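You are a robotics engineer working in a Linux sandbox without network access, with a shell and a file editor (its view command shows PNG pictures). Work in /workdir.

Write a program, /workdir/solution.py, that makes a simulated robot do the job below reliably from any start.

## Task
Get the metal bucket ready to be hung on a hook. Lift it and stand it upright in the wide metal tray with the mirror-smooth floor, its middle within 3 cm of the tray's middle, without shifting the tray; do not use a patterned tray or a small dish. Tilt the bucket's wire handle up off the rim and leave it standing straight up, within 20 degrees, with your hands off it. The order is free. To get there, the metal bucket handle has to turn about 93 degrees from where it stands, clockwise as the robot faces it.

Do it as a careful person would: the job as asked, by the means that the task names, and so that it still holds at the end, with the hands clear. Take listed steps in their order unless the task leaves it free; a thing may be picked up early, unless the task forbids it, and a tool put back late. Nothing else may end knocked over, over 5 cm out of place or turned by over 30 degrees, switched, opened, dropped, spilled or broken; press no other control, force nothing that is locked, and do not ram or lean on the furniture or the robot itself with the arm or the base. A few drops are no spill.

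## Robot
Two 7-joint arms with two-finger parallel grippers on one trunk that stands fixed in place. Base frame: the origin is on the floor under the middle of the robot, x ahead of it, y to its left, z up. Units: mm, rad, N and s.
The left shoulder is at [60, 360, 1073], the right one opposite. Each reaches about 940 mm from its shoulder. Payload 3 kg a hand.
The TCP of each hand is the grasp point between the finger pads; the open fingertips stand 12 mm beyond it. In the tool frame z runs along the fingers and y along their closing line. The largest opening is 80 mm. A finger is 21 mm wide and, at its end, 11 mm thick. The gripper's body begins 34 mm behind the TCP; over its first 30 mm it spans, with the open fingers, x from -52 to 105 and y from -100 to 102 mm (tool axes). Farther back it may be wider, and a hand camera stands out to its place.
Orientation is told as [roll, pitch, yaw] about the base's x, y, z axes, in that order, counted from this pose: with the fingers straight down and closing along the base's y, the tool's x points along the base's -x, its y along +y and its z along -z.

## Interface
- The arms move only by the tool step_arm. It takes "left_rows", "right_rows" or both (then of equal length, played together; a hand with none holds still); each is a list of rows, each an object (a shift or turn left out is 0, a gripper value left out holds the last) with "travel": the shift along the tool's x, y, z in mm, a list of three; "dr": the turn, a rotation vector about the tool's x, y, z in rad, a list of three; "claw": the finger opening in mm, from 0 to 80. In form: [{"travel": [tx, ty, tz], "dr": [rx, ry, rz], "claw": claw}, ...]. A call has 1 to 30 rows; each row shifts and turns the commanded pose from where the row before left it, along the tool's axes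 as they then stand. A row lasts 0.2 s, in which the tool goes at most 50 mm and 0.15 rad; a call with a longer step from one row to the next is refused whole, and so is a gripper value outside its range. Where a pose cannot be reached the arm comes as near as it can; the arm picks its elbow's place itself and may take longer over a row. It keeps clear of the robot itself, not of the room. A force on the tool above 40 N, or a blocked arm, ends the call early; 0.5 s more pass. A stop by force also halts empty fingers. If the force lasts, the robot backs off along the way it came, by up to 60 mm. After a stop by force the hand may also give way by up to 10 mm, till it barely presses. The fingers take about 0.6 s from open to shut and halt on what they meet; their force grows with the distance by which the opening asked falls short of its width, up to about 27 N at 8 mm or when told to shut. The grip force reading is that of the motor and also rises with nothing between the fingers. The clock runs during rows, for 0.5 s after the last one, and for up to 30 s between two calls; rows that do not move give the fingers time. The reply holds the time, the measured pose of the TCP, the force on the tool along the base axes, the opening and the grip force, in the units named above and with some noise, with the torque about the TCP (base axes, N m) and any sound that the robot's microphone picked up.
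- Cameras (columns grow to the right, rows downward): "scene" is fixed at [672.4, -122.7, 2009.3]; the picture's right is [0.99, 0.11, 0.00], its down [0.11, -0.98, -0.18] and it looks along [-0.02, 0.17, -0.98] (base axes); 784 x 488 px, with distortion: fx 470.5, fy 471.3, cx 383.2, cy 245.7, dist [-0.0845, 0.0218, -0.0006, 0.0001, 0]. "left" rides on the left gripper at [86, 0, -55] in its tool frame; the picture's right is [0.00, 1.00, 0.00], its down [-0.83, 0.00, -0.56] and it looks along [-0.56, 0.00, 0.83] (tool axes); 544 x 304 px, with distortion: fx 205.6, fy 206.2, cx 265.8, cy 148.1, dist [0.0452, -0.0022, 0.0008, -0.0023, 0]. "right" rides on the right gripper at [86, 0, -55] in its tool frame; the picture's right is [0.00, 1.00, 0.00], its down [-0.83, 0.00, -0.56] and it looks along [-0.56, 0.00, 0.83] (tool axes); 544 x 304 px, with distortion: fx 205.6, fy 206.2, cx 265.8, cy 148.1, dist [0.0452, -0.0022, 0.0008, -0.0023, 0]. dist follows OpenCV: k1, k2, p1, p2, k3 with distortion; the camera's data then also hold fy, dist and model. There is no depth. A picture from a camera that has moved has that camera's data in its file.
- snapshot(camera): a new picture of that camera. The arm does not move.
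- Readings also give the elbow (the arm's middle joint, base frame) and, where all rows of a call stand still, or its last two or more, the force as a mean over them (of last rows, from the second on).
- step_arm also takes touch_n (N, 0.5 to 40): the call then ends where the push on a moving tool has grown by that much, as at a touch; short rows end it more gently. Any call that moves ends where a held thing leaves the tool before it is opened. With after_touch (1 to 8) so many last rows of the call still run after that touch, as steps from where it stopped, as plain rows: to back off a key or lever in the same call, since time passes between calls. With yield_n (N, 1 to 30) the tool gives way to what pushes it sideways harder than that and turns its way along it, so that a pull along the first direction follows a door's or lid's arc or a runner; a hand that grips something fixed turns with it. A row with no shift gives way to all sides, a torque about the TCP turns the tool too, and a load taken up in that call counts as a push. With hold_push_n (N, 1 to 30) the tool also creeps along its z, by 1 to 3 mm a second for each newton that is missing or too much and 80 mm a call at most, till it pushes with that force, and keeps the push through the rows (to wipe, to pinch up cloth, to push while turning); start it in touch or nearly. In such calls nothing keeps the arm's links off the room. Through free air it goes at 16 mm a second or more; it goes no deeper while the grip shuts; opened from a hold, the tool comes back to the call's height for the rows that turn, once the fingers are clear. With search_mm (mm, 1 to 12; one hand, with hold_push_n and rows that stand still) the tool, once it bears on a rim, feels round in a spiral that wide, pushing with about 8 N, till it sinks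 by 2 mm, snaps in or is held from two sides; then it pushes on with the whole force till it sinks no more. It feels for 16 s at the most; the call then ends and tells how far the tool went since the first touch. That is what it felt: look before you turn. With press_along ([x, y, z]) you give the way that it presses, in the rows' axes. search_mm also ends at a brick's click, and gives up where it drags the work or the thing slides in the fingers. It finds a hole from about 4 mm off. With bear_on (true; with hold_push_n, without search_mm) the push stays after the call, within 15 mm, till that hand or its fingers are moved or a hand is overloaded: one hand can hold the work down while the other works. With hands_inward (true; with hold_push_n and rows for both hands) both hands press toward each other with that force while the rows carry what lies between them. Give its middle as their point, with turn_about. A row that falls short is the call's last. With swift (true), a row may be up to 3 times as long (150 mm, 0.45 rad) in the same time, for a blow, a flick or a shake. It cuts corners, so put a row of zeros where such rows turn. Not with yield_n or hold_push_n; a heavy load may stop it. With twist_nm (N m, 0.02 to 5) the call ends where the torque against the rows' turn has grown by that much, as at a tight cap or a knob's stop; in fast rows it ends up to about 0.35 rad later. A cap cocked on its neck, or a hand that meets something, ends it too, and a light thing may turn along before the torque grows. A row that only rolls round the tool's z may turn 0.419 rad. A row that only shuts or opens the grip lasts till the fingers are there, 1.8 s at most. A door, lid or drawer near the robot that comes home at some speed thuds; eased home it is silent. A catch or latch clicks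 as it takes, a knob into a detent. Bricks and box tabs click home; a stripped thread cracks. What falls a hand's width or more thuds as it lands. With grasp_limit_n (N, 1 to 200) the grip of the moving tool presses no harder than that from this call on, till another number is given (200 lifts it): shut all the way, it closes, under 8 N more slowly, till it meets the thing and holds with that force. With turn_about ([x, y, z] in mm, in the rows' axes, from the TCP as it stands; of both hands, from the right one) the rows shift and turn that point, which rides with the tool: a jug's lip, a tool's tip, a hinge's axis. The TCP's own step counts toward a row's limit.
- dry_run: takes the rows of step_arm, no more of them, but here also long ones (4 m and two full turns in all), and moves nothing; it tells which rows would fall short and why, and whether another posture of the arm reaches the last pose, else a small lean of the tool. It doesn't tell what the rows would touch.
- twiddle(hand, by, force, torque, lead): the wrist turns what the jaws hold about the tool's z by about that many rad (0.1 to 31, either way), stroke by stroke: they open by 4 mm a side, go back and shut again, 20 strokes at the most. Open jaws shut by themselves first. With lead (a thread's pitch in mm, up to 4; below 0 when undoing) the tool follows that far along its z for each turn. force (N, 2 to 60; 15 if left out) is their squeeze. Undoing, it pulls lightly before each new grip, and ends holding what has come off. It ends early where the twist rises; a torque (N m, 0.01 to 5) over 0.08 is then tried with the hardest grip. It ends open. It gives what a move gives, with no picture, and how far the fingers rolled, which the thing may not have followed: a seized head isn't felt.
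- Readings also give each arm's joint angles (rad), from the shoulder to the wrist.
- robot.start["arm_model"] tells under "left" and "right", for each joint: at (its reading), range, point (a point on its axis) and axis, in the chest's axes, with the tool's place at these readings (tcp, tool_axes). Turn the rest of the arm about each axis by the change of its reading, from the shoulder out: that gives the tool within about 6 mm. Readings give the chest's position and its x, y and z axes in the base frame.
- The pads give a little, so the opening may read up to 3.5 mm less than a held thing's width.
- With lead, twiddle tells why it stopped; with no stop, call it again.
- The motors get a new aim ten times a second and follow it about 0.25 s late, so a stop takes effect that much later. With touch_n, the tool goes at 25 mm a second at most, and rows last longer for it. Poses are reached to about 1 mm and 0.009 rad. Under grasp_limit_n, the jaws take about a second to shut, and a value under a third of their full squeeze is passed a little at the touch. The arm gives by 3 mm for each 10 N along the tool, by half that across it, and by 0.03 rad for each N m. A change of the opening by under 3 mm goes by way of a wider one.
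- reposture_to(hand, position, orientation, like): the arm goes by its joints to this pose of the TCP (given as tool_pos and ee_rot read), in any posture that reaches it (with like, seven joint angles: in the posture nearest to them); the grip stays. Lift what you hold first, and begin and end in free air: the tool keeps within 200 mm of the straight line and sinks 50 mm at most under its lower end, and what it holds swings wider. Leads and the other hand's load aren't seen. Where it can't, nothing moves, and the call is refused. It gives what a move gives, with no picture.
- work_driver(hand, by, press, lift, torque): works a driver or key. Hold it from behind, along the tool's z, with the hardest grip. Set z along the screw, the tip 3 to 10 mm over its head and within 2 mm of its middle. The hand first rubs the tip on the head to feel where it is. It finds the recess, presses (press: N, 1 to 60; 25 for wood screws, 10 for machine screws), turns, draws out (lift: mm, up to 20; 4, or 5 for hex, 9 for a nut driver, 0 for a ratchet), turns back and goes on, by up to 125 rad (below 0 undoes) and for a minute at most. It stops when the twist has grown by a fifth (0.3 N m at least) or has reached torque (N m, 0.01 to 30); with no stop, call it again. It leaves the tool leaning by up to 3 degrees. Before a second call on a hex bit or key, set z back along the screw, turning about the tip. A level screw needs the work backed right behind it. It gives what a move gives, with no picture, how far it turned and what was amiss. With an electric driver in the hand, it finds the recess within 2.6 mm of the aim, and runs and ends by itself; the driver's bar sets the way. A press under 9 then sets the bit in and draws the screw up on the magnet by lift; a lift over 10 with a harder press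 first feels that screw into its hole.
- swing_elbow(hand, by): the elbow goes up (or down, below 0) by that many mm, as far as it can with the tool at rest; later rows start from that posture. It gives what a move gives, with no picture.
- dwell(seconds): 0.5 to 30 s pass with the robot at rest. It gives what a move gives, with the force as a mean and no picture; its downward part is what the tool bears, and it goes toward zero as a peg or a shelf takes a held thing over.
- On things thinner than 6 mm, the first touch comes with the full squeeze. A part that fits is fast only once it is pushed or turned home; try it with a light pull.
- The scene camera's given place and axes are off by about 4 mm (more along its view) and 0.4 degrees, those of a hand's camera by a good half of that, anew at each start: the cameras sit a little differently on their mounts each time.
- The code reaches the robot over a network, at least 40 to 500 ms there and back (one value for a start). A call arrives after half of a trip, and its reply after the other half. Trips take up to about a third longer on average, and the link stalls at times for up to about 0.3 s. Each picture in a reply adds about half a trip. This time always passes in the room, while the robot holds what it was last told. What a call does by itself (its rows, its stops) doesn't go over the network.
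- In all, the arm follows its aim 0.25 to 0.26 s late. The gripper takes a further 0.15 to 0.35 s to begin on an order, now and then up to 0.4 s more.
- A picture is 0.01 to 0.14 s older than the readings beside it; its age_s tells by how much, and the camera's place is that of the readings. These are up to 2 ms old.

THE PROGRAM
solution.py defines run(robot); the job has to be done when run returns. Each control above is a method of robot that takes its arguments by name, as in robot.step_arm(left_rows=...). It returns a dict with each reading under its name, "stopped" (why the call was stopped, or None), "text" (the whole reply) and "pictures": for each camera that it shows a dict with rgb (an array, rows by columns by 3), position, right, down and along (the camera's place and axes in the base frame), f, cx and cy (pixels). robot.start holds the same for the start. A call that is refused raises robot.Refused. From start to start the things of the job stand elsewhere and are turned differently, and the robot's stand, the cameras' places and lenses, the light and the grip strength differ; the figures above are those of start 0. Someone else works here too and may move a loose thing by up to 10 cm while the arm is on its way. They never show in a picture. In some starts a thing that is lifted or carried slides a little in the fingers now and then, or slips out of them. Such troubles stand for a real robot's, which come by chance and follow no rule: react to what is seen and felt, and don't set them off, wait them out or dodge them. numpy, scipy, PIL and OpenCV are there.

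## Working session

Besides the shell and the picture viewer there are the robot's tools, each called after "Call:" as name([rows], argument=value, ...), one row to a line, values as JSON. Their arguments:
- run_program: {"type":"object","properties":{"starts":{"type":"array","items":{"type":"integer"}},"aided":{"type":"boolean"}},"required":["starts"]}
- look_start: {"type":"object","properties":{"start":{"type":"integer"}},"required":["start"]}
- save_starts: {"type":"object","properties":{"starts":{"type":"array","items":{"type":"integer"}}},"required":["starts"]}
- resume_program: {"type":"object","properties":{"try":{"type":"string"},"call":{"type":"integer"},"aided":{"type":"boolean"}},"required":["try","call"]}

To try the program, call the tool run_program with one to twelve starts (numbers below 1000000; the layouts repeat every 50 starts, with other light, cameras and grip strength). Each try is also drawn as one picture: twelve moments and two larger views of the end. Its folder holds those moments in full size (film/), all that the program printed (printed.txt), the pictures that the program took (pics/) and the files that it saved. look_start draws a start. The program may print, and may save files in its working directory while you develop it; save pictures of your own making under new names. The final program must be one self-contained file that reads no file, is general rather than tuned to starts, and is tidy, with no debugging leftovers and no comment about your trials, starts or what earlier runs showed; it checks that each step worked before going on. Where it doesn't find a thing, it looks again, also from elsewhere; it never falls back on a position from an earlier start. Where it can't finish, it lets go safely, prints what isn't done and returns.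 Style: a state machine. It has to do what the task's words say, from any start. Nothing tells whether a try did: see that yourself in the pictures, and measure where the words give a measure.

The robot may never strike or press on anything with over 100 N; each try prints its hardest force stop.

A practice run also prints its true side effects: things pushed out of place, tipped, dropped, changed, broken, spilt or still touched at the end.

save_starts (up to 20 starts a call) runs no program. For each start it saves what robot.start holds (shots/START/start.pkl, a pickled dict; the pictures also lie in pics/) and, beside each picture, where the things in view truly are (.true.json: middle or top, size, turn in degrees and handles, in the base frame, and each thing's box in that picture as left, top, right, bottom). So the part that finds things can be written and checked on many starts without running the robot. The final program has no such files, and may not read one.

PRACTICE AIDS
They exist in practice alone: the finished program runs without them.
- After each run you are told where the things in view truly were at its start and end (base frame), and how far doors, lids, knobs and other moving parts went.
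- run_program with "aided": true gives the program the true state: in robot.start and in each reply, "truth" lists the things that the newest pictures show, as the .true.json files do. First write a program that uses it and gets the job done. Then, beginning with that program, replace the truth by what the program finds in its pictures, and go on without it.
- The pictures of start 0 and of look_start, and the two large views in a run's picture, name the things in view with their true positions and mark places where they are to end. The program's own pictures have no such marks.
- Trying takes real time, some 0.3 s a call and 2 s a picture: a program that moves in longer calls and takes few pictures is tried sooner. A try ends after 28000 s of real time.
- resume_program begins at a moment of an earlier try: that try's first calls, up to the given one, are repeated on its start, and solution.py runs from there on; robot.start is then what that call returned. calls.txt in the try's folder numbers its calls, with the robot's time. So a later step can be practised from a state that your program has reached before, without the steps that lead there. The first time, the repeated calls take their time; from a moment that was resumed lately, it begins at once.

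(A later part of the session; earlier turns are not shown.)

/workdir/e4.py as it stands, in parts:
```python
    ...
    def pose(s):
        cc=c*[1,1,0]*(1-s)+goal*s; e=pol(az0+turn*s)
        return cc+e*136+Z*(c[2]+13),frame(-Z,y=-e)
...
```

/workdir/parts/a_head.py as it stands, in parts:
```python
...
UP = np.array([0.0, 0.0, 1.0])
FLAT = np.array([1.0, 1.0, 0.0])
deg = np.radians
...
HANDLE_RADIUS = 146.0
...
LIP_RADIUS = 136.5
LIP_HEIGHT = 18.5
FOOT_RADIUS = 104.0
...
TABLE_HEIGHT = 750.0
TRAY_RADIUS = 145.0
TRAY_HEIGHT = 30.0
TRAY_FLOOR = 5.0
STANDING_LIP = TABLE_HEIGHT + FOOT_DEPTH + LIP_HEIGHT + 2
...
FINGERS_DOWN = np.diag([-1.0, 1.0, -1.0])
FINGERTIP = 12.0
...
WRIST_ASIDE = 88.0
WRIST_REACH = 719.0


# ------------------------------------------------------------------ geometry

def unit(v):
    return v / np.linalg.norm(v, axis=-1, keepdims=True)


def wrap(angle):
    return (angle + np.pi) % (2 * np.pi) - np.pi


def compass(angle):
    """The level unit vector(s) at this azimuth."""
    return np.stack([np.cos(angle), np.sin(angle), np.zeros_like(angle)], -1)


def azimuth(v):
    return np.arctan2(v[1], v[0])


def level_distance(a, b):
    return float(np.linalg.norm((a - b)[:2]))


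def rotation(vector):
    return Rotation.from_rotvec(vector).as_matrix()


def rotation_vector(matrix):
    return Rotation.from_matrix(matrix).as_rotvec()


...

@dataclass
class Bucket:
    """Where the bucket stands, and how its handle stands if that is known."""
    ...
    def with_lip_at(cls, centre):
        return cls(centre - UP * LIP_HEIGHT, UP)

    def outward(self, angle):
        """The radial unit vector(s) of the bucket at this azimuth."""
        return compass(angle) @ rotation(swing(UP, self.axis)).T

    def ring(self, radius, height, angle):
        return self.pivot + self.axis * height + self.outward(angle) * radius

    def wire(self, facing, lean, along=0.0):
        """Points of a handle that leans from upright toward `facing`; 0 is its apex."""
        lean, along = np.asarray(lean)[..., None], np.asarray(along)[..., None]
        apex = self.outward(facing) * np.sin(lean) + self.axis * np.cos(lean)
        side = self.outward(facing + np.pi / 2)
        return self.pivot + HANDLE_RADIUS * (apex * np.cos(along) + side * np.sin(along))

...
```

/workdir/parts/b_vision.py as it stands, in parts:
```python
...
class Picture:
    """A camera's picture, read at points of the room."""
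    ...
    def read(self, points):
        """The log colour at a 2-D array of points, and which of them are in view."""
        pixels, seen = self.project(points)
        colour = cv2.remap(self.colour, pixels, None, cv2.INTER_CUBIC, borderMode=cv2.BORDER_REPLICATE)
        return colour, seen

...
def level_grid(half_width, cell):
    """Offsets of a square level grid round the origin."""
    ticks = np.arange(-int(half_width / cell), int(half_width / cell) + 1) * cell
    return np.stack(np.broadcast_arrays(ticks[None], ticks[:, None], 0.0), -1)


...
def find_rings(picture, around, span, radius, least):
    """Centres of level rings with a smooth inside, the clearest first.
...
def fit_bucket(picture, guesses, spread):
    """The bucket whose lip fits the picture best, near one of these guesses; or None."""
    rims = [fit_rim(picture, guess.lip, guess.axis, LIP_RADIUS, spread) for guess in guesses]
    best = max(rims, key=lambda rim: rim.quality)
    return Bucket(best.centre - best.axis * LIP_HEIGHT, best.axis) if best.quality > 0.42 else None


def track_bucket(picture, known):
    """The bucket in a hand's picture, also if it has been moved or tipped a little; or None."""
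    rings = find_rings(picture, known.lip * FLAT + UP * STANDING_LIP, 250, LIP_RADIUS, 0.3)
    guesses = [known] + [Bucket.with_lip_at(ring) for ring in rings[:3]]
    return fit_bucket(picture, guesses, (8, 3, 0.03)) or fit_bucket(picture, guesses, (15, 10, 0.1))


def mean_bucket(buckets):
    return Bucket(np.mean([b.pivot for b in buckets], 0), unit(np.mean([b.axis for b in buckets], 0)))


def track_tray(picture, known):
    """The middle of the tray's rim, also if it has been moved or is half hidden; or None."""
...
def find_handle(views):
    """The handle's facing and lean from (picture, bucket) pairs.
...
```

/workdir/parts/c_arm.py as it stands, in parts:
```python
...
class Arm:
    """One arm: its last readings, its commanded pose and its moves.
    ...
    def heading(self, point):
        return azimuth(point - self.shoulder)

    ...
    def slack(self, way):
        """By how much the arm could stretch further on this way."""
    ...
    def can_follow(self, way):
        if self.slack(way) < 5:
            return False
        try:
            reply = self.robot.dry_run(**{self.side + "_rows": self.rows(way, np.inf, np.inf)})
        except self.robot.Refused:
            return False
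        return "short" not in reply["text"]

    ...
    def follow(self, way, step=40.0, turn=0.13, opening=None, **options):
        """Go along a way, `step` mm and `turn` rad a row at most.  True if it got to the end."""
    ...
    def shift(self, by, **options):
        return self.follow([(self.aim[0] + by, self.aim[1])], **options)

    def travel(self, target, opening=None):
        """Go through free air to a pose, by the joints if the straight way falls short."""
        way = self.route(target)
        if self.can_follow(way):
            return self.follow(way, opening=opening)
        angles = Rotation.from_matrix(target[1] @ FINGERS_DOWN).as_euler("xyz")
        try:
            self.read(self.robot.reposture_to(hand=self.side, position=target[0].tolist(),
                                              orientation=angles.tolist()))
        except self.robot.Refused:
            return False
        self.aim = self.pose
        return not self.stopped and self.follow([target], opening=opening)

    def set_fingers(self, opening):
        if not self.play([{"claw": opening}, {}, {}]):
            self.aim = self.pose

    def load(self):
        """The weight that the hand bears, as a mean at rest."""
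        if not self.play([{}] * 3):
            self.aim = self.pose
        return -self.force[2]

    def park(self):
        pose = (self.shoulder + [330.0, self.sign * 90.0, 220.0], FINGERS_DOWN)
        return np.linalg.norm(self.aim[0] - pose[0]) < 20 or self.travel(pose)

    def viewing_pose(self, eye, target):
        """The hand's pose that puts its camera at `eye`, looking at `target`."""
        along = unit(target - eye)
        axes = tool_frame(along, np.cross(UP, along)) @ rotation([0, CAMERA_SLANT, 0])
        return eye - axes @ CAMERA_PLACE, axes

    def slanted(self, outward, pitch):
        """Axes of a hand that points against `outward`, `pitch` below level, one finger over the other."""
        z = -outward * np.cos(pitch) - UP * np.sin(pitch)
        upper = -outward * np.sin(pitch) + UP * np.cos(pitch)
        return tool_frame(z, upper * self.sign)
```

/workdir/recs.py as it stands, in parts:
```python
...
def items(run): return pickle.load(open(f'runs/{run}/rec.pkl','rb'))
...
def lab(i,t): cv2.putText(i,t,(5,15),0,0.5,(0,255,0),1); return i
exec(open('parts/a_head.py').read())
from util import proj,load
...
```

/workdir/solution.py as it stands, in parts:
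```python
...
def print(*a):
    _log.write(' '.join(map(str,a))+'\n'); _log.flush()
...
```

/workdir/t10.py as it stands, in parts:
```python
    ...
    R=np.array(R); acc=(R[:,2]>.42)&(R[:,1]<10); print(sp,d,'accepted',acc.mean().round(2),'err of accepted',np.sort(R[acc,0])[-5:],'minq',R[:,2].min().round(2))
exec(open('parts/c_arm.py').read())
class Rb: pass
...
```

View /workdir/v/a.png

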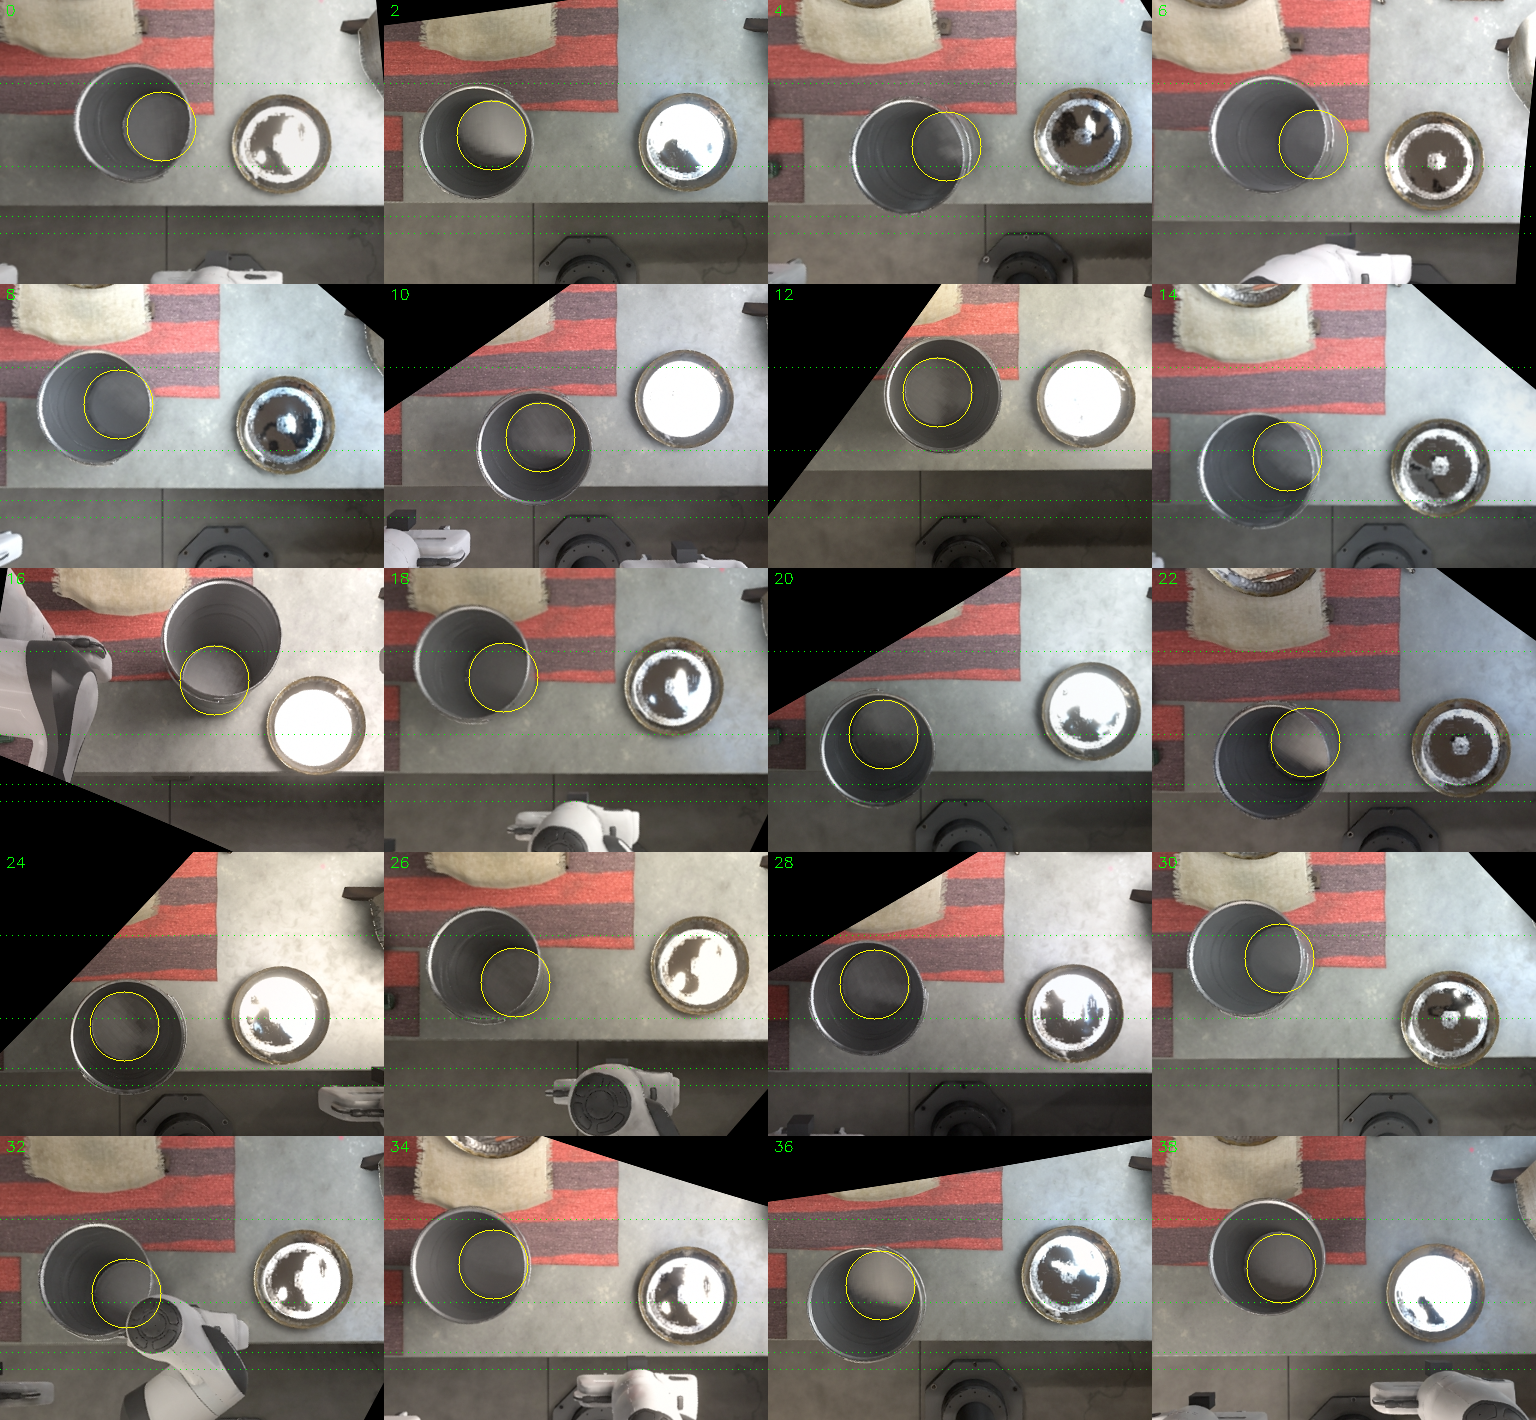

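```bash
cd /workdir && python3 - <<'E'
s=open('parts/c_arm.py').read()
old=s[s.index("        angles = Rotation.from_matrix(target[1]"):s.index("        except self.robot.Refused:\n            return False\n        self.aim = self.pose")]
new='''        above = target[0] * FLAT + UP * max(target[0][2], CLEAR_HEIGHT)
        angles = Rotation.from_matrix(target[1] @ FINGERS_DOWN).as_euler("xyz")
        try:
            self.read(self.robot.reposture_to(hand=self.side, position=above.tolist(),
                                              orientation=angles.tolist()))
'''
s=s.replace(old,new)
s=s.replace('''    def slanted(self''','''    def view(self, subject, target, side, stands):
        """Bring the camera to the first stand (distance, height) in reach on that side of a thing."""
        poses = [self.viewing_pose(subject * FLAT + compass(side) * distance + UP * height, target)
                 for distance, height in stands]
        return any(self.slack([pose]) > 15 and self.travel(pose, opening=WIDE_OPEN) for pose in poses)

    def slanted(self''')
open('parts/c_arm.py','w').write(s)
s=open('parts/a_head.py').read()
s=s.replace('''WRIST_REACH = 719.0
''','''WRIST_REACH = 719.0
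WIDE_OPEN = 80.0
CLEAR_HEIGHT = 1230.0
''')
open('parts/a_head.py','w').write(s)
E
cat > parts/d_job.py <<'E'


# ------------------------------------------------------------------- the job

# Where the hands' cameras stand: on which side of a thing, and at what (distance, height).
VIEW_SIDE = {"left": deg(135), "right": deg(-130)}
VIEW_STANDS = ((290, 1245), (330, 1225), (380, 1205), (440, 1195), (500, 1195))
WATCH_SIDE = deg(115)
WATCH_STANDS = ((380, 1160), (440, 1160))

# How the handle may face, counted from the direction toward the right shoulder.
FACING_RANGE = (deg(-20), deg(55))
FACING_BEST = deg(20)

PINCH_PITCH = deg(80)
PINCH_OPENING = 45.0
SCOOP_PITCH = deg(45)
SCOOP_OPENING = 50.0
SCOOP_RADII = (139.0, 135.5, 142.5)
CARRY_PITCH = deg(12)
CARRY_FOOT = TABLE_HEIGHT + TRAY_HEIGHT + 20
WIRE_IN_GRIP = 8.0
LEAST_WEIGHT = 4.0

# When the job counts as done, with a margin for what the cameras can tell.
MOST_OFFSET = 20.0
MOST_TILT = deg(5)
MOST_LEAN = deg(11)


class State(Enum):
    SURVEY = auto()
    SEARCH = auto()
    MEASURE_TRAY = auto()
    INSPECT = auto()
    TURN = auto()
    RAISE = auto()
    REACH = auto()
    LIFT = auto()
    CARRY = auto()
    PLACE = auto()
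    RELEASE = auto()
    GIVE_UP = auto()
    FINISH = auto()


class Job:
    """The state machine: each state is a method that returns the next state."""

    VISIT_LIMITS = {State.SEARCH: 4, State.TURN: 8, State.RAISE: 7, State.REACH: 6, State.PLACE: 10}
    VISIT_LIMIT = 24

    def __init__(self, robot):
        self.robot = robot
        self.left, self.right = Arm(robot, "left"), Arm(robot, "right")
        self.bucket = None
        self.tray = None
        self.visits = Counter()
        self.missed_scoops = 0
        self.wire_between_fingers = False

    def run(self):
        state = State.SURVEY
        while state:
            self.visits[state] += 1
            if self.visits[state] > self.VISIT_LIMITS.get(state, self.VISIT_LIMIT):
                print(f"{state.name} keeps failing.")
                state = State.GIVE_UP
            state = getattr(self, "on_" + state.name.lower())()

    # -------------------------------------------------------------- helpers

    def look(self, camera):
        return Picture(self.robot.snapshot(camera=camera)["pictures"][camera])

    def spot(self, picture):
        """Look over the arms' reach for what is not known yet.  True if both things are known."""
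        ahead, span = np.array([750.0, 0.0, 0.0]), 650
        if self.bucket is None:
            rings = find_rings(picture, ahead + UP * STANDING_LIP, span, LIP_RADIUS, 0.6)
            self.bucket = Bucket.with_lip_at(rings[0]) if rings else None
        if self.bucket is not None and self.tray is None:
            rings = find_rings(picture, ahead + UP * (TABLE_HEIGHT + TRAY_HEIGHT), span, TRAY_RADIUS, 0.6)
            free = [ring for ring in rings if level_distance(ring, self.bucket.pivot) > 200]
            self.tray = free[0] if free else None
        return self.bucket is not None and self.tray is not None

    def bucket_is_still_there(self, arm):
        """Check the bucket's place from close by, and correct it."""
        seen = fit_bucket(self.look(arm.side), [self.bucket], (10, 2, 0.005))
        if seen is None or np.linalg.norm(seen.pivot - self.bucket.pivot) > 10:
            return False
        self.bucket.pivot = (self.bucket.pivot + seen.pivot) / 2
        return True

    def shortcomings(self):
        """What is not as the task wants it, as far as it was last seen."""
        bucket = self.bucket
        placed = (bucket is not None and self.tray is not None and bucket.tilt < MOST_TILT
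                  and level_distance(bucket.middle, self.tray) < MOST_OFFSET)
        upright = bucket is not None and bucket.lean is not None and abs(bucket.lean) < MOST_LEAN
        return (["the bucket does not stand in the middle of the tray"] * (not placed)
                + ["the handle does not stand upright"] * (not upright))

    def facing_offset(self, facing):
        return wrap(facing - self.right.heading(self.bucket.pivot) - np.pi)

    def holds_bucket(self):
        return self.right.load() > LEAST_WEIGHT and self.right.opening > 1.5

    def let_go(self):
        """Open the right hand a little and draw it straight back from the wire."""
        arm = self.right
        arm.set_fingers(35)
        back = -unit(arm.aim[1][:, 2] * FLAT)
        arm.shift(-arm.aim[1][:, 2] * 70, step=12)
        arm.shift(back * 50 + UP * 60, step=25)
        self.wire_between_fingers = False

    # ---------------------------------------------------------------- plans

    def working_place(self):
        """Where to slide the bucket: in the right arm's reach, off the tray and well on the table."""
        here = self.bucket.pivot
        if level_distance(here, self.tray) < TRAY_RADIUS + FOOT_RADIUS:
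            return here
        places = here + level_grid(350, 10).reshape(-1, 3)
        places = places[(places[:, 0] <= here[0]) & (places[:, 0] >= min(here[0], self.tray[0]) - 30)]
        moved, from_arm, from_tray = (np.linalg.norm((places - point)[:, :2], axis=1)
                                      for point in (here, self.right.shoulder, self.tray))
        cost = moved + 3 * np.maximum(from_arm - 790, 0) + 10 * np.maximum(305 - from_tray, 0)
        return places[cost.argmin()]

    def turning_way(self):
        """The left hand's way from its pinch on the lip, for as much of the turn as it can make."""
        bucket, arm = self.bucket, self.left
        place = self.working_place()
        turn = wrap(self.right.heading(place) + np.pi + FACING_BEST - bucket.facing)
        off_pivots = deg(75) if bucket.handle_is_up else deg(20)
        for share in (1.0, 0.75, 0.5, 0.25):
            ways = []
            for angle in deg(np.arange(0.0, 360.0, 10.0)):
                if abs(abs(wrap(angle - bucket.facing)) - np.pi / 2) > off_pivots:
                    pinch = bucket.ring(LIP_RADIUS, LIP_HEIGHT - 5, angle) - bucket.pivot
                    ways.append([(bucket.pivot + (place - bucket.pivot) * s
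                                  + rotation(UP * turn * share * s) @ pinch,
                                  arm.slanted(compass(angle + turn * share * s), PINCH_PITCH))
                                 for s in np.linspace(0, 1, 9)])
            slacks = [arm.slack(way + [raised(way[0], 70), raised(way[-1], 70)]) for way in ways]
            if max(slacks) > 12:
                return ways[int(np.argmax(slacks))], place
        return None, place

    def fingertip_pose(self, radius, height):
        """The scooping hand with its lower fingertip so far out and up from the pivots."""
        bucket, arm = self.bucket, self.right
        axes = arm.slanted(bucket.outward(bucket.facing), SCOOP_PITCH)
        tip = bucket.ring(radius, height, bucket.facing)
        return tip - axes[:, 2] * FINGERTIP + axes[:, 1] * arm.sign * SCOOP_OPENING / 2, axes

    def handle_arc(self):
        """The scooping hand's way while its lower finger leads the wire upright."""
        bucket, arm = self.bucket, self.right
        axes = arm.slanted(bucket.outward(bucket.facing), SCOOP_PITCH)
        offset = axes[:, 1] * arm.sign * (SCOOP_OPENING / 2 - 2) + axes[:, 2] * 4
        return [(bucket.wire(bucket.facing, lean) + offset, axes) for lean in deg(np.linspace(65, 0, 6))]

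    def grip_pose(self, lean=0.0):
        """The right hand with one finger over the handle's apex and one under it."""
        bucket = self.bucket
        axes = self.right.slanted(bucket.outward(bucket.facing), CARRY_PITCH)
        return bucket.wire(bucket.facing, lean) + axes[:, 2] * WIRE_IN_GRIP + UP * 3.6, axes

    # --------------------------------------------------------------- states

    def on_survey(self):
        """Find the bucket, and the tray if it is not known, in the scene camera's picture."""
        self.bucket = None
        return State.MEASURE_TRAY if self.spot(self.look("scene")) else State.SEARCH

    def on_search(self):
        """Look again with the arms out of the way, then with each hand's camera."""
        self.left.park()
        self.right.park()
        if self.visits[State.SEARCH] < 3 and self.spot(self.look("scene")):
            return State.MEASURE_TRAY
        for ahead in (700.0, 850.0):
            for arm in (self.left, self.right):
                eye = np.array([ahead - 280, arm.sign * 220.0, 1480.0])
                target = np.array([ahead, arm.sign * 200.0, 880.0])
                if arm.travel(arm.viewing_pose(eye, target)) and self.spot(self.look(arm.side)):
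                    return State.MEASURE_TRAY
        return State.SEARCH

    def on_measure_tray(self):
        """Measure the tray's middle with the right hand's camera."""
        self.right.view(self.tray, self.tray, VIEW_SIDE["right"], VIEW_STANDS)
        tray = track_tray(self.look("right"), self.tray)
        if tray is None and level_distance(self.tray, self.bucket.pivot) > TRAY_RADIUS + FOOT_RADIUS:
            self.tray = None
            return State.SEARCH
        if tray is not None:
            self.tray = tray
        return State.INSPECT

    def on_inspect(self):
        """Measure the bucket and its handle from both sides, and choose what to do next."""
        known, pictures, found = self.bucket, [], []
        for arm in (self.left, self.right):
            arm.view(known.pivot, known.pivot - UP * 10, VIEW_SIDE[arm.side], VIEW_STANDS)
            pictures.append(self.look(arm.side))
            found.append(track_bucket(pictures[-1], known))
            if found[-1] is None:
                self.bucket = None
                return State.SEARCH
            if level_distance(found[-1].pivot, known.pivot) > 50:
                self.bucket = found[-1]
                return State.INSPECT
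        self.bucket = found[-1]
        found = [fit_bucket(picture, [mean_bucket(found)], (6, 3, 0.03)) for picture in pictures]
        if not all(found) or np.linalg.norm(found[0].pivot - found[1].pivot) > 12:
            return State.INSPECT
        bucket = self.bucket = mean_bucket(found)
        bucket.facing, bucket.lean = find_handle(list(zip(pictures, found)))
        if not self.shortcomings():
            return State.FINISH
        if bucket.handle_is_up and abs(wrap(self.facing_offset(bucket.facing) - FACING_BEST)) > np.pi / 2:
            bucket.facing, bucket.lean = bucket.facing + np.pi, -bucket.lean
        faces_hand = FACING_RANGE[0] < self.facing_offset(bucket.facing) < FACING_RANGE[1]
        if not faces_hand or self.right.slack(self.handle_arc() + [raised(self.grip_pose(), 60)]) < 8:
            return State.TURN
        return State.REACH if bucket.handle_is_up else State.RAISE

    def on_turn(self):
        """Pinch the lip with the left hand, and slide and turn the bucket toward the right one."""
        arm = self.left
        way, place = self.turning_way()
        if way is None:
            print("The left hand cannot turn the bucket where it stands.")
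            return State.GIVE_UP
        self.right.park()
        if not arm.travel(raised(way[0], 70), opening=PINCH_OPENING):
            return State.INSPECT
        if self.bucket_is_still_there(arm) and arm.follow(way[:1], step=8, touch_n=6):
            arm.set_fingers(0)
            if 3 < arm.opening < 20 and arm.follow(way[1:], step=12, turn=0.07):
                self.bucket.pivot = place
            arm.set_fingers(PINCH_OPENING)
        arm.shift(UP * 80, step=20)
        return State.MEASURE_TRAY

    def on_raise(self):
        """Slip the lower finger under the wire and lead the handle upright."""
        arm = self.right
        self.left.park()
        if not arm.travel(self.fingertip_pose(165, 60), opening=SCOOP_OPENING):
            return State.INSPECT
        radius = SCOOP_RADII[self.missed_scoops % len(SCOOP_RADII)]
        if not (self.bucket_is_still_there(arm)
                and arm.follow([self.fingertip_pose(162, -24)], step=15, touch_n=6)):
            arm.follow([self.fingertip_pose(185, 90)], step=25)
            return State.INSPECT
        self.wire_between_fingers = True
        if (arm.follow([self.fingertip_pose(radius, -24), self.fingertip_pose(radius, 30)], step=5)
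                and arm.follow(self.handle_arc(), step=12)
                and arm.follow([self.grip_pose()], step=10, turn=0.1)):
            arm.set_fingers(0)
            if arm.opening > 1.5:
                return State.LIFT
        self.missed_scoops += 1
        self.let_go()
        return State.INSPECT

    def on_reach(self):
        """Take a handle that is already up, and bring it fully upright."""
        arm = self.right
        self.left.park()
        position, axes = self.grip_pose(self.bucket.lean)
        if not arm.travel((position - axes[:, 2] * 70, axes), opening=SCOOP_OPENING):
            return State.INSPECT
        self.wire_between_fingers = True
        if arm.follow([(position, axes)], step=8, touch_n=6):
            arm.set_fingers(0)
            if arm.opening > 1.5 and arm.follow([self.grip_pose()], step=6):
                return State.LIFT
        self.let_go()
        return State.INSPECT

    def on_lift(self):
        """Lift the bucket by its handle till its foot clears the tray's rim."""
        self.right.shift(UP * (CARRY_FOOT - self.bucket.foot[2]), step=6)
        return State.CARRY if self.holds_bucket() else State.RELEASE

    def on_carry(self):
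        """Carry the hanging bucket over the tray, starting and stopping gently."""
        arm = self.right
        start, start_axes = arm.aim
        axes = arm.slanted(-compass(arm.heading(self.tray) + FACING_BEST), CARRY_PITCH)
        end = (self.tray + axes[:, 2] * WIRE_IN_GRIP) * FLAT + UP * start[2]
        spin = rotation_vector(axes @ start_axes.T)
        eased = (1 - np.cos(np.linspace(0, np.pi, 29)[1:])) / 2
        arrived = arm.follow([(start + (end - start) * s, rotation(spin * s) @ start_axes) for s in eased])
        if not self.holds_bucket():
            return State.RELEASE
        return State.PLACE if arrived else State.CARRY

    def on_place(self):
        """Watch with the left hand's camera, bring the foot over the tray's middle and set it down."""
        arm = self.right
        self.left.view(self.tray, self.tray + UP * 130, WATCH_SIDE, WATCH_STANDS)
        picture = self.look("left")
        if not self.holds_bucket():
            return State.RELEASE
        apex = arm.pose[0] - arm.pose[1][:, 2] * WIRE_IN_GRIP
        hanging = Bucket(apex - UP * HANDLE_RADIUS, UP)
        self.bucket = fit_bucket(picture, [hanging], (10, 3, 0.05)) or hanging
        foot = fit_rim(picture, self.bucket.foot, self.bucket.axis, FOOT_RADIUS, (6, 1.5, 0.002), outer=True)
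        tray = track_tray(picture, self.tray)
        if tray is None:
            return State.PLACE
        moved = level_distance(tray, self.tray) > 15
        self.tray = tray if moved else (tray + self.tray) / 2
        if moved:
            return State.CARRY
        arm.shift((self.tray - foot.centre) * FLAT, step=4)
        return self.set_down(hanging.foot[2] - TABLE_HEIGHT - TRAY_FLOOR)

    def set_down(self, drop):
        """Lower the bucket by about `drop` onto the tray's floor; lift it again if it meets the rim."""
        arm = self.right
        hover = arm.aim
        if arm.shift(-UP * (drop - 12), step=4, touch_n=5):
            arm.shift(-UP * 24, step=1.5, touch_n=5)
        if hover[0][2] - arm.pose[0][2] < drop - 17 and arm.opening > 1.5:
            arm.follow([hover], step=6)
            return State.PLACE
        self.unload()
        return State.RELEASE

    def unload(self):
        """Sink till what the bucket stands on has taken its weight."""
        for _ in range(12):
            if self.right.load() < 3:
                return
            self.right.shift(-UP * 1.5)

    def on_release(self):
        """Let go of the handle, and look at how the bucket has come to stand."""
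        self.bucket = Bucket.with_lip_at(self.right.pose[0] * FLAT + UP * STANDING_LIP)
        self.let_go()
        return State.MEASURE_TRAY

    def on_give_up(self):
        """Set down what is held, let go and say what is not done."""
        if self.wire_between_fingers:
            if self.holds_bucket():
                self.right.shift(-UP * 70, step=2, touch_n=5)
                self.unload()
            self.let_go()
        print("Not done: " + " and ".join(self.shortcomings() or ["the result could not be checked"]) + ".")
        return State.FINISH

    def on_finish(self):
        """Take both hands clear."""
        self.left.park()
        self.right.park()
        return None


def run(robot):
    Job(robot).run()
E
python3 - <<'E'
s=open('/workdir/parts/a_head.py').read()
s=s.replace('''@dataclass
class Bucket''','''def raised(pose, height):
    return pose[0] + UP * height, pose[1]


@dataclass
class Bucket''')
open('/workdir/parts/a_head.py','w').write(s)
E
cat > parts/z_dev.py <<'E'


# ---- development hooks
import pickle, time, traceback
_log = open('log.txt', 'w')
def say(*a):
    _log.write(' '.join(str(np.round(x, 1)) if isinstance(x, (np.ndarray, float, np.floating)) else str(x) for x in a) + '\n'); _log.flush()
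class Spy:
    def __init__(s, r):
        s.r = r; s.start = r.start; s.Refused = r.Refused; s.items = []; s.truth = {t['name']: t for t in r.start.get('truth', [])}; s.tag = ''; s.clock = 0; s.n = 0
    def __getattr__(s, name):
        def call(**k):
            s.n += 1
            try: o = getattr(s.r, name)(**k)
            except s.Refused as e:
                say('   refused', name, str(e)[:200]); raise
            s.clock = o.get('clock', s.clock)
            for t in o.get('truth', []): s.truth[t['name']] = t
            if name == 'snapshot':
                s.items.append(dict(cam=k['camera'], tag=s.tag, n=s.n, pic=o['pictures'][k['camera']], truth={k: dict(v) for k, v in s.truth.items()}))
                pickle.dump(s.items, open('rec.pkl', 'wb'))
            if name == 'reposture_to': say('   reposture', k['hand'], np.array(k['position']))
            if name == 'dry_run' and 'short' in o['text']: say('   dry', o['text'][:200].replace('\n', ' '))
            if name == 'step_arm':
                if o['stopped']: say('   stop@%d' % s.n, o['stopped'][:100])
                elif 'out of reach' in o['text']: say('   out of reach@%d' % s.n)
                for line in o['text'].split('\n'):
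                    if 'sound' in line or 'hear' in line or 'microphone' in line: say('   ', line[:150])
            return o
        return call
def wrap_state(name):
    f = getattr(Job, name)
    def g(self):
        spy = self.robot; spy.tag = name[3:]; out = f(self); b = self.bucket
        msg = [f'{spy.clock:.0f}s #{spy.n}', name[3:], '->', out and out.name]
        if b is not None: msg += ['pivot', b.pivot, 'tilt', np.degrees(b.tilt)] + (['facing', np.degrees(wrap(b.facing)), 'lean', np.degrees(b.lean)] if b.lean is not None else [])
        if self.tray is not None: msg += ['tray', self.tray[:2]]
        if name[3:] in ('raise', 'reach', 'lift', 'carry', 'place'): msg += ['w', float(self.right.opening), 'F', self.right.force, 'tcp', self.right.pose[0]]
        say(*msg)
        if 'metal bucket handle' in spy.truth:
            H = spy.truth['metal bucket handle']
            say('        true', H['pivot'], 'tilt', spy.truth['metal bucket']['tilt'], 'facing', np.degrees(wrap(azimuth(H['axis']) - np.pi / 2)), 'now', H['now'], spy.truth['plain metal tray']['centre'])
        return out
    setattr(Job, name, g)
for _n in [n for n in dir(Job) if n.startswith('on_')]: wrap_state(_n)
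_fit = fit_rim
def fit_rim(picture, centre, axis, radius, spread, outer=False):
    r = _fit(picture, centre, axis, radius, spread, outer)
    say('      fit r%.0f' % radius, r.centre, 'moved', r.centre - centre, 'tilt %.1f q %.2f' % (np.degrees(np.arccos(r.axis[2])), r.quality))
    return r
def run(robot):
    try: Job(Spy(robot)).run()
    except Exception:
        say(traceback.format_exc()); raise
E
cat > build.sh <<'E'
#!/bin/bash
cd /workdir
cat parts/a_head.py parts/b_vision.py parts/c_arm.py parts/d_job.py "$@" > solution.py && python3 -c "import ast;ast.parse(open('solution.py').read())" && wc -l solution.py
E
chmod +x build.sh; ./build.sh parts/z_dev.py
```

```text
920 solution.py
```

Call:
run_program(starts=[1,3,15])

```text
start 1: the program ran to its end; ended at 138 s after 74 calls; force stops 0; side effects: none; picture: runs/011_start1/film.png
truly, at the start (base frame, mm): metal bucket middle [655.0, 258.0, 880.0], turned -77.0 degrees; plain metal tray middle [670.0, -200.0, 765.0], turned -90.0 degrees; metal bucket handle middle [565.0, 237.0, 985.0], turned to 93.0 degrees (shut 93.0, open -93.0)
truly, at the end (base frame, mm): metal bucket middle [674.0, -201.0, 885.0], turned -52.0 degrees; plain metal tray middle [670.0, -200.0, 765.0], turned -90.0 degrees; metal bucket handle middle [672.0, -201.0, 1088.0], turned to 0.8 degrees (shut 93.0, open -93.0)
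truly, parts that move: metal bucket handle turns from 93 (shut) to -93 (open) degrees: 93 at the start, -1.9 to 93 on the way, 0.8 at the end

start 3: the program ran to its end; ended at 119 s after 70 calls; force stops 0; side effects: none; picture: runs/011_start3/film.png
truly, at the start (base frame, mm): metal bucket middle [775.0, 244.0, 883.0], turned 91.0 degrees; plain metal tray middle [679.0, -191.0, 765.0], turned -172.0 degrees; metal bucket handle middle [865.0, 245.0, 990.0], turned to 93.0 degrees (shut 93.0, open -93.0)
truly, at the end (base frame, mm): metal bucket middle [679.0, -193.0, 885.0], turned -49.0 degrees; plain metal tray middle [679.0, -191.0, 765.0], turned -172.0 degrees; metal bucket handle middle [678.0, -194.0, 1088.0], turned to 0.5 degrees (shut 93.0, open -93.0)
truly, parts that move: metal bucket handle turns from 93 (shut) to -93 (open) degrees: 93 at the start, -2.5 to 93 on the way, 0.5 at the end

start 15: the program ran to its end; ended at 143 s after 70 calls; force stops 0; side effects: none; picture: runs/011_start15/film.png
truly, at the start (base frame, mm): metal bucket middle [668.0, 241.0, 880.0], turned -159.0 degrees; plain metal tray middle [675.0, -230.0, 765.0], turned -95.0 degrees; metal bucket handle middle [635.0, 328.0, 985.0], turned to 93.0 degrees (shut 93.0, open -93.0)
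truly, at the end (base frame, mm): metal bucket middle [669.0, -227.0, 885.0], turned -53.0 degrees; plain metal tray middle [675.0, -230.0, 765.0], turned -95.0 degrees; metal bucket handle middle [669.0, -227.0, 1088.0], turned to 0.1 degrees (shut 93.0, open -93.0)
truly, parts that move: metal bucket handle turns from 93 (shut) to -93 (open) degrees: 93 at the start, -1.6 to 93 on the way, 0.1 at the end; green case lid turns from 0 (shut) to 115 (open) degrees: -0 at the start, -0 to -0 on the way, -0 at the end
```

```bash
cd /workdir && cut -c1-190 runs/011_start1/log.txt; for s in 3 15; do grep -v "  fit" runs/011_start$s/log.txt | cut -c1-190; done; cat runs/011_start1/printed.txt
```

```text
0s #1 survey -> SEARCH pivot [657. 252. 992.] tilt 0.0
7s #6 search -> MEASURE_TRAY pivot [657. 252. 992.] tilt 0.0 tray [ 672. -204.]
      fit r145 [ 671. -202.  780.] moved [-1.  2. -0.] tilt 0.0 q 0.57
      fit r145 [ 670.8 -201.8  779.9] moved [-1.2 -0.8 -0.1] tilt 0.0 q 0.57
11s #9 measure_tray -> INSPECT pivot [657. 252. 992.] tilt 0.0 tray [ 671. -202.]
      fit r136 [ 650.3  258.2 1013.3] moved [-6.7  6.2  2.8] tilt 0.2 q 0.70
      fit r136 [ 650.2  258.6 1013.6] moved [2.2 3.6 3.1] tilt 0.3 q 0.70
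      fit r136 [ 657.   257.7 1008.8] moved [-0.   5.7 -1.7] tilt 0.3 q 0.64
      fit r136 [ 656.9  257.8 1008.9] moved [-0.1  2.8 -1.6] tilt 0.3 q 0.64
      fit r136 [ 650.1  258.6 1013.7] moved [-3.4  0.5  2.5] tilt 0.4 q 0.71
      fit r136 [ 656.6  257.7 1009.1] moved [ 3.1 -0.4 -2.1] tilt 0.3 q 0.64
19s #15 inspect -> TURN pivot [653.3 258.2 992.9] tilt 0.3 facing -167.4 lean 93.0 tray [ 671. -202.]
      fit r136 [ 652.   260.4 1013.7] moved [-1.4  2.2  2.3] tilt 0.2 q 0.60
44s #25 turn -> MEASURE_TRAY pivot [623.3 198.2 992.9] tilt 0.3 facing -167.4 lean 93.0 tray [ 671. -202.]
      fit r145 [ 671.2 -202.   779.9] moved [ 0.2 -0.1 -0.1] tilt 0.0 q 0.55
      fit r145 [ 671.1 -201.6  780. ] moved [ 0.1 -2.6  0. ] tilt 0.0 q 0.55
      fit r145 [ 630.3 -243.1  780.6] moved [4.3 9.8 0.6] tilt 0.0 q 0.26
46s #28 measure_tray -> INSPECT pivot [623.3 198.2 992.9] tilt 0.3 facing -167.4 lean 93.0 tray [ 671.2 -202. ]
      fit r136 [ 615.5  205.7 1012.2] moved [-7.9  7.6  0.8] tilt 0.3 q 0.67
      fit r136 [ 615.5  206.3 1012.6] moved [1.1 2.1 2.1] tilt 0.3 q 0.67
      fit r136 [ 584.9  148.5 1011.9] moved [0.6 1.4 1.4] tilt 0.9 q 0.24
      fit r136 [ 621.6  205.3 1009.3] moved [-1.8  7.2 -2.1] tilt 0.5 q 0.62
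      fit r136 [ 621.8  205.8 1008.8] moved [ 1.4  1.6 -1.7] tilt 0.3 q 0.63
      fit r136 [ 615.4  205.8 1012.2] moved [-3.2  0.1  1.7] tilt 0.4 q 0.67
      fit r136 [ 621.8  205.7 1008.9] moved [ 3.1 -0.1 -1.6] tilt 0.4 q 0.62
55s #34 inspect -> RAISE pivot [618.5 205.7 992.1] tilt 0.3 facing -114.9 lean 93.0 tray [ 671.2 -202. ]
      fit r136 [ 622.   206.4 1010.5] moved [ 3.4  0.7 -0. ] tilt 0.2 q 0.68
82s #44 raise -> LIFT pivot [620.3 206.  992. ] tilt 0.3 facing -114.9 lean 93.0 tray [ 671.2 -202. ] w 5.6 F [-0.2  0.1 -4.5] tcp [ 624.1  213.5 1138.6]
86s #46 lift -> CARRY pivot [620.3 206.  992. ] tilt 0.3 facing -114.9 lean 93.0 tray [ 671.2 -202. ] w 5.6 F [ -0.8   0.  -10.2] tcp [ 622.7  214.  1187.2]
94s #48 carry -> PLACE pivot [620.3 206.  992. ] tilt 0.3 facing -114.9 lean 93.0 tray [ 671.2 -202. ] w 5.2 F [ 0.2  0.2 -9.9] tcp [ 677.3 -198.  1188.2]
      fit r136 [ 679.8 -196.7 1063.1] moved [9.  5.7 0.8] tilt 0.4 q 0.65
      fit r104 [ 678.3 -190.9  804.4] moved [-0.4  7.  -0.2] tilt 0.4 q 0.28
      fit r145 [ 663.6 -198.7  779.7] moved [-7.6  3.4 -0.3] tilt 0.0 q 0.40
      fit r145 [ 663.5 -198.7  779.9] moved [ 1.3  0.3 -0.1] tilt 0.0 q 0.40
      fit r145 [ 623.1 -168.2  779.7] moved [ 2.9 -2.1 -0.3] tilt 0.0 q 0.21
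   stop@55 stopped in row 9 (right hand): the force on the tool changed by as much as was asked; the commanded 
111s #58 place -> RELEASE pivot [ 679.8 -196.8 1044.6] tilt 0.4 tray [ 667.4 -200.4] w 5.2 F [-1.   0.5 -1.5] tcp [ 665.5 -207.1 1141.8]
118s #61 release -> MEASURE_TRAY pivot [ 665.5 -207.1  992. ] tilt 0.0 tray [ 667.4 -200.4]
      fit r145 [ 670.5 -203.1  779.8] moved [ 3.1 -2.7 -0.2] tilt 0.0 q 0.30
      fit r145 [ 670.1 -203.4  780. ] moved [5.7 9.  0. ] tilt 0.0 q 0.30
      fit r145 [ 630.3 -222.3  780. ] moved [ 1.9  2.1 -0. ] tilt 0.0 q 0.24
122s #64 measure_tray -> INSPECT pivot [ 665.5 -207.1  992. ] tilt 0.0 tray [ 670.5 -203.1]
      fit r136 [ 670.3 -203.3 1014.6] moved [4.8 3.8 4.1] tilt 0.8 q 0.58
      fit r136 [ 670.1 -203.  1015.2] moved [ 1.6 -4.9  4.7] tilt 0.7 q 0.59
      fit r136 [ 675.8 -200.2 1012.7] moved [10.3  6.9  2.2] tilt 0.2 q 0.63
      fit r136 [ 675.9 -200.2 1012.6] moved [4.4 3.9 2.1] tilt 0.2 q 0.63
      fit r136 [ 805.2    2.  1011.3] moved [-4.3  5.1  0.8] tilt 3.1 q 0.43
      fit r136 [ 669.6 -202.3 1016. ] moved [-3.3 -0.6  2.1] tilt 0.4 q 0.60
      fit r136 [ 675.5 -200.5 1013.2] moved [ 2.6  1.2 -0.7] tilt 0.4 q 0.64
128s #70 inspect -> FINISH pivot [ 672.6 -201.5  996.1] tilt 0.4 facing -141.0 lean 0.0 tray [ 670.5 -203.1]
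137s #74 finish -> None pivot [ 672.6 -201.5  996.1] tilt 0.4 facing -141.0 lean 0.0 tray [ 670.5 -203.1]
0s #1 survey -> MEASURE_TRAY pivot [765. 240. 992.] tilt 0.0 tray [ 678. -195.]
4s #4 measure_tray -> INSPECT pivot [765. 240. 992.] tilt 0.0 tray [ 680.9 -194.3]
10s #10 inspect -> TURN pivot [772.1 243.2 994.9] tilt 1.3 facing -2.8 lean 93.0 tray [ 680.9 -194.3]
36s #21 turn -> MEASURE_TRAY pivot [652.1 163.2 994.9] tilt 1.3 facing -2.8 lean 93.0 tray [ 680.9 -194.3]
40s #24 measure_tray -> INSPECT pivot [652.1 163.2 994.9] tilt 1.3 facing -2.8 lean 93.0 tray [ 681.  -194.4]
48s #30 inspect -> RAISE pivot [672.5 167.  993.2] tilt 0.7 facing -109.2 lean 93.0 tray [ 681.  -194.4]
71s #40 raise -> LIFT pivot [674.1 166.3 993.5] tilt 0.7 facing -109.2 lean 93.0 tray [ 681.  -194.4] w 5.3 F [-0.6  0.4 -4.4] tcp [ 678.5  172.9 1140.1]
74s #42 lift -> CARRY pivot [674.1 166.3 993.5] tilt 0.7 facing -109.2 lean 93.0 tray [ 681.  -194.4] w 5.3 F [  0.7   0.2 -10.9] tcp [ 678.8  173.5 1186.9]
82s #44 carry -> PLACE pivot [674.1 166.3 993.5] tilt 0.7 facing -109.2 lean 93.0 tray [ 681.  -194.4] w 5.2 F [ -0.1   0.4 -10.3] tcp [ 687.6 -189.5 1188.2]
   stop@51 stopped in row 8 (right hand): the force on the tool changed by as much as was asked; the commanded 
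97s #54 place -> RELEASE pivot [ 689.  -189.5 1044.7] tilt 1.2 tray [ 678.1 -192.3] w 5.2 F [ 2.  -0.8  0.2] tcp [ 670.9 -189.9 1143.6]
103s #57 release -> MEASURE_TRAY pivot [ 670.9 -189.9  992. ] tilt 0.0 tray [ 678.1 -192.3]
107s #60 measure_tray -> INSPECT pivot [ 670.9 -189.9  992. ] tilt 0.0 tray [ 679.  -195.8]
111s #66 inspect -> FINISH pivot [ 678.5 -194.1  996.8] tilt 0.4 facing -141.0 lean 2.0 tray [ 679.  -195.8]
119s #70 finish -> None pivot [ 678.5 -194.1  996.8] tilt 0.4 facing -141.0 lean 2.0 tray [ 679.  -195.8]
0s #1 survey -> MEASURE_TRAY pivot [666. 240. 992.] tilt 0.0 tray [ 675. -228.]
5s #4 measure_tray -> INSPECT pivot [666. 240. 992.] tilt 0.0 tray [ 671.2 -232.2]
14s #10 inspect -> TURN pivot [667.4 239.5 990.9] tilt 0.8 facing 113.3 lean 93.0 tray [ 671.2 -232.2]
45s #21 turn -> MEASURE_TRAY pivot [637.4 179.5 990.9] tilt 0.8 facing 113.3 lean 93.0 tray [ 671.2 -232.2]
49s #24 measure_tray -> INSPECT pivot [637.4 179.5 990.9] tilt 0.8 facing 113.3 lean 93.0 tray [ 671.5 -233.8]
57s #30 inspect -> RAISE pivot [635.5 179.4 991.2] tilt 0.9 facing -121.8 lean 93.0 tray [ 671.5 -233.8]
85s #40 raise -> LIFT pivot [636.8 177.7 990.5] tilt 0.9 facing -121.8 lean 93.0 tray [ 671.5 -233.8] w 5.4 F [-0.7  0.4 -3.3] tcp [ 645.   183.5 1137.3]
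89s #42 lift -> CARRY pivot [636.8 177.7 990.5] tilt 0.9 facing -121.8 lean 93.0 tray [ 671.5 -233.8] w 5.1 F [  0.6   0.3 -10.4] tcp [ 643.5  182.7 1187.7]
97s #44 carry -> PLACE pivot [636.8 177.7 990.5] tilt 0.9 facing -121.8 lean 93.0 tray [ 671.5 -233.8] w 5.1 F [-0.5 -0.1 -9.5] tcp [ 678.1 -230.9 1188.5]
   stop@51 stopped in row 8 (right hand): the force on the tool changed by as much as was asked; the commanded 
116s #54 place -> RELEASE pivot [ 682.5 -236.6 1043.1] tilt 2.6 tray [ 673.  -231.6] w 5.1 F [ 1.1 -2.7 -0.1] tcp [ 662.3 -218.1 1144.2]
123s #57 release -> MEASURE_TRAY pivot [ 662.3 -218.1  992. ] tilt 0.0 tray [ 673.  -231.6]
128s #60 measure_tray -> INSPECT pivot [ 662.3 -218.1  992. ] tilt 0.0 tray [ 671.  -234.2]
134s #66 inspect -> FINISH pivot [ 667.8 -227.   995.7] tilt 0.7 facing -144.0 lean 2.0 tray [ 671.  -234.2]
142s #70 finish -> None pivot [ 667.8 -227.   995.7] tilt 0.7 facing -144.0 lean 2.0 tray [ 671.  -234.2]
```

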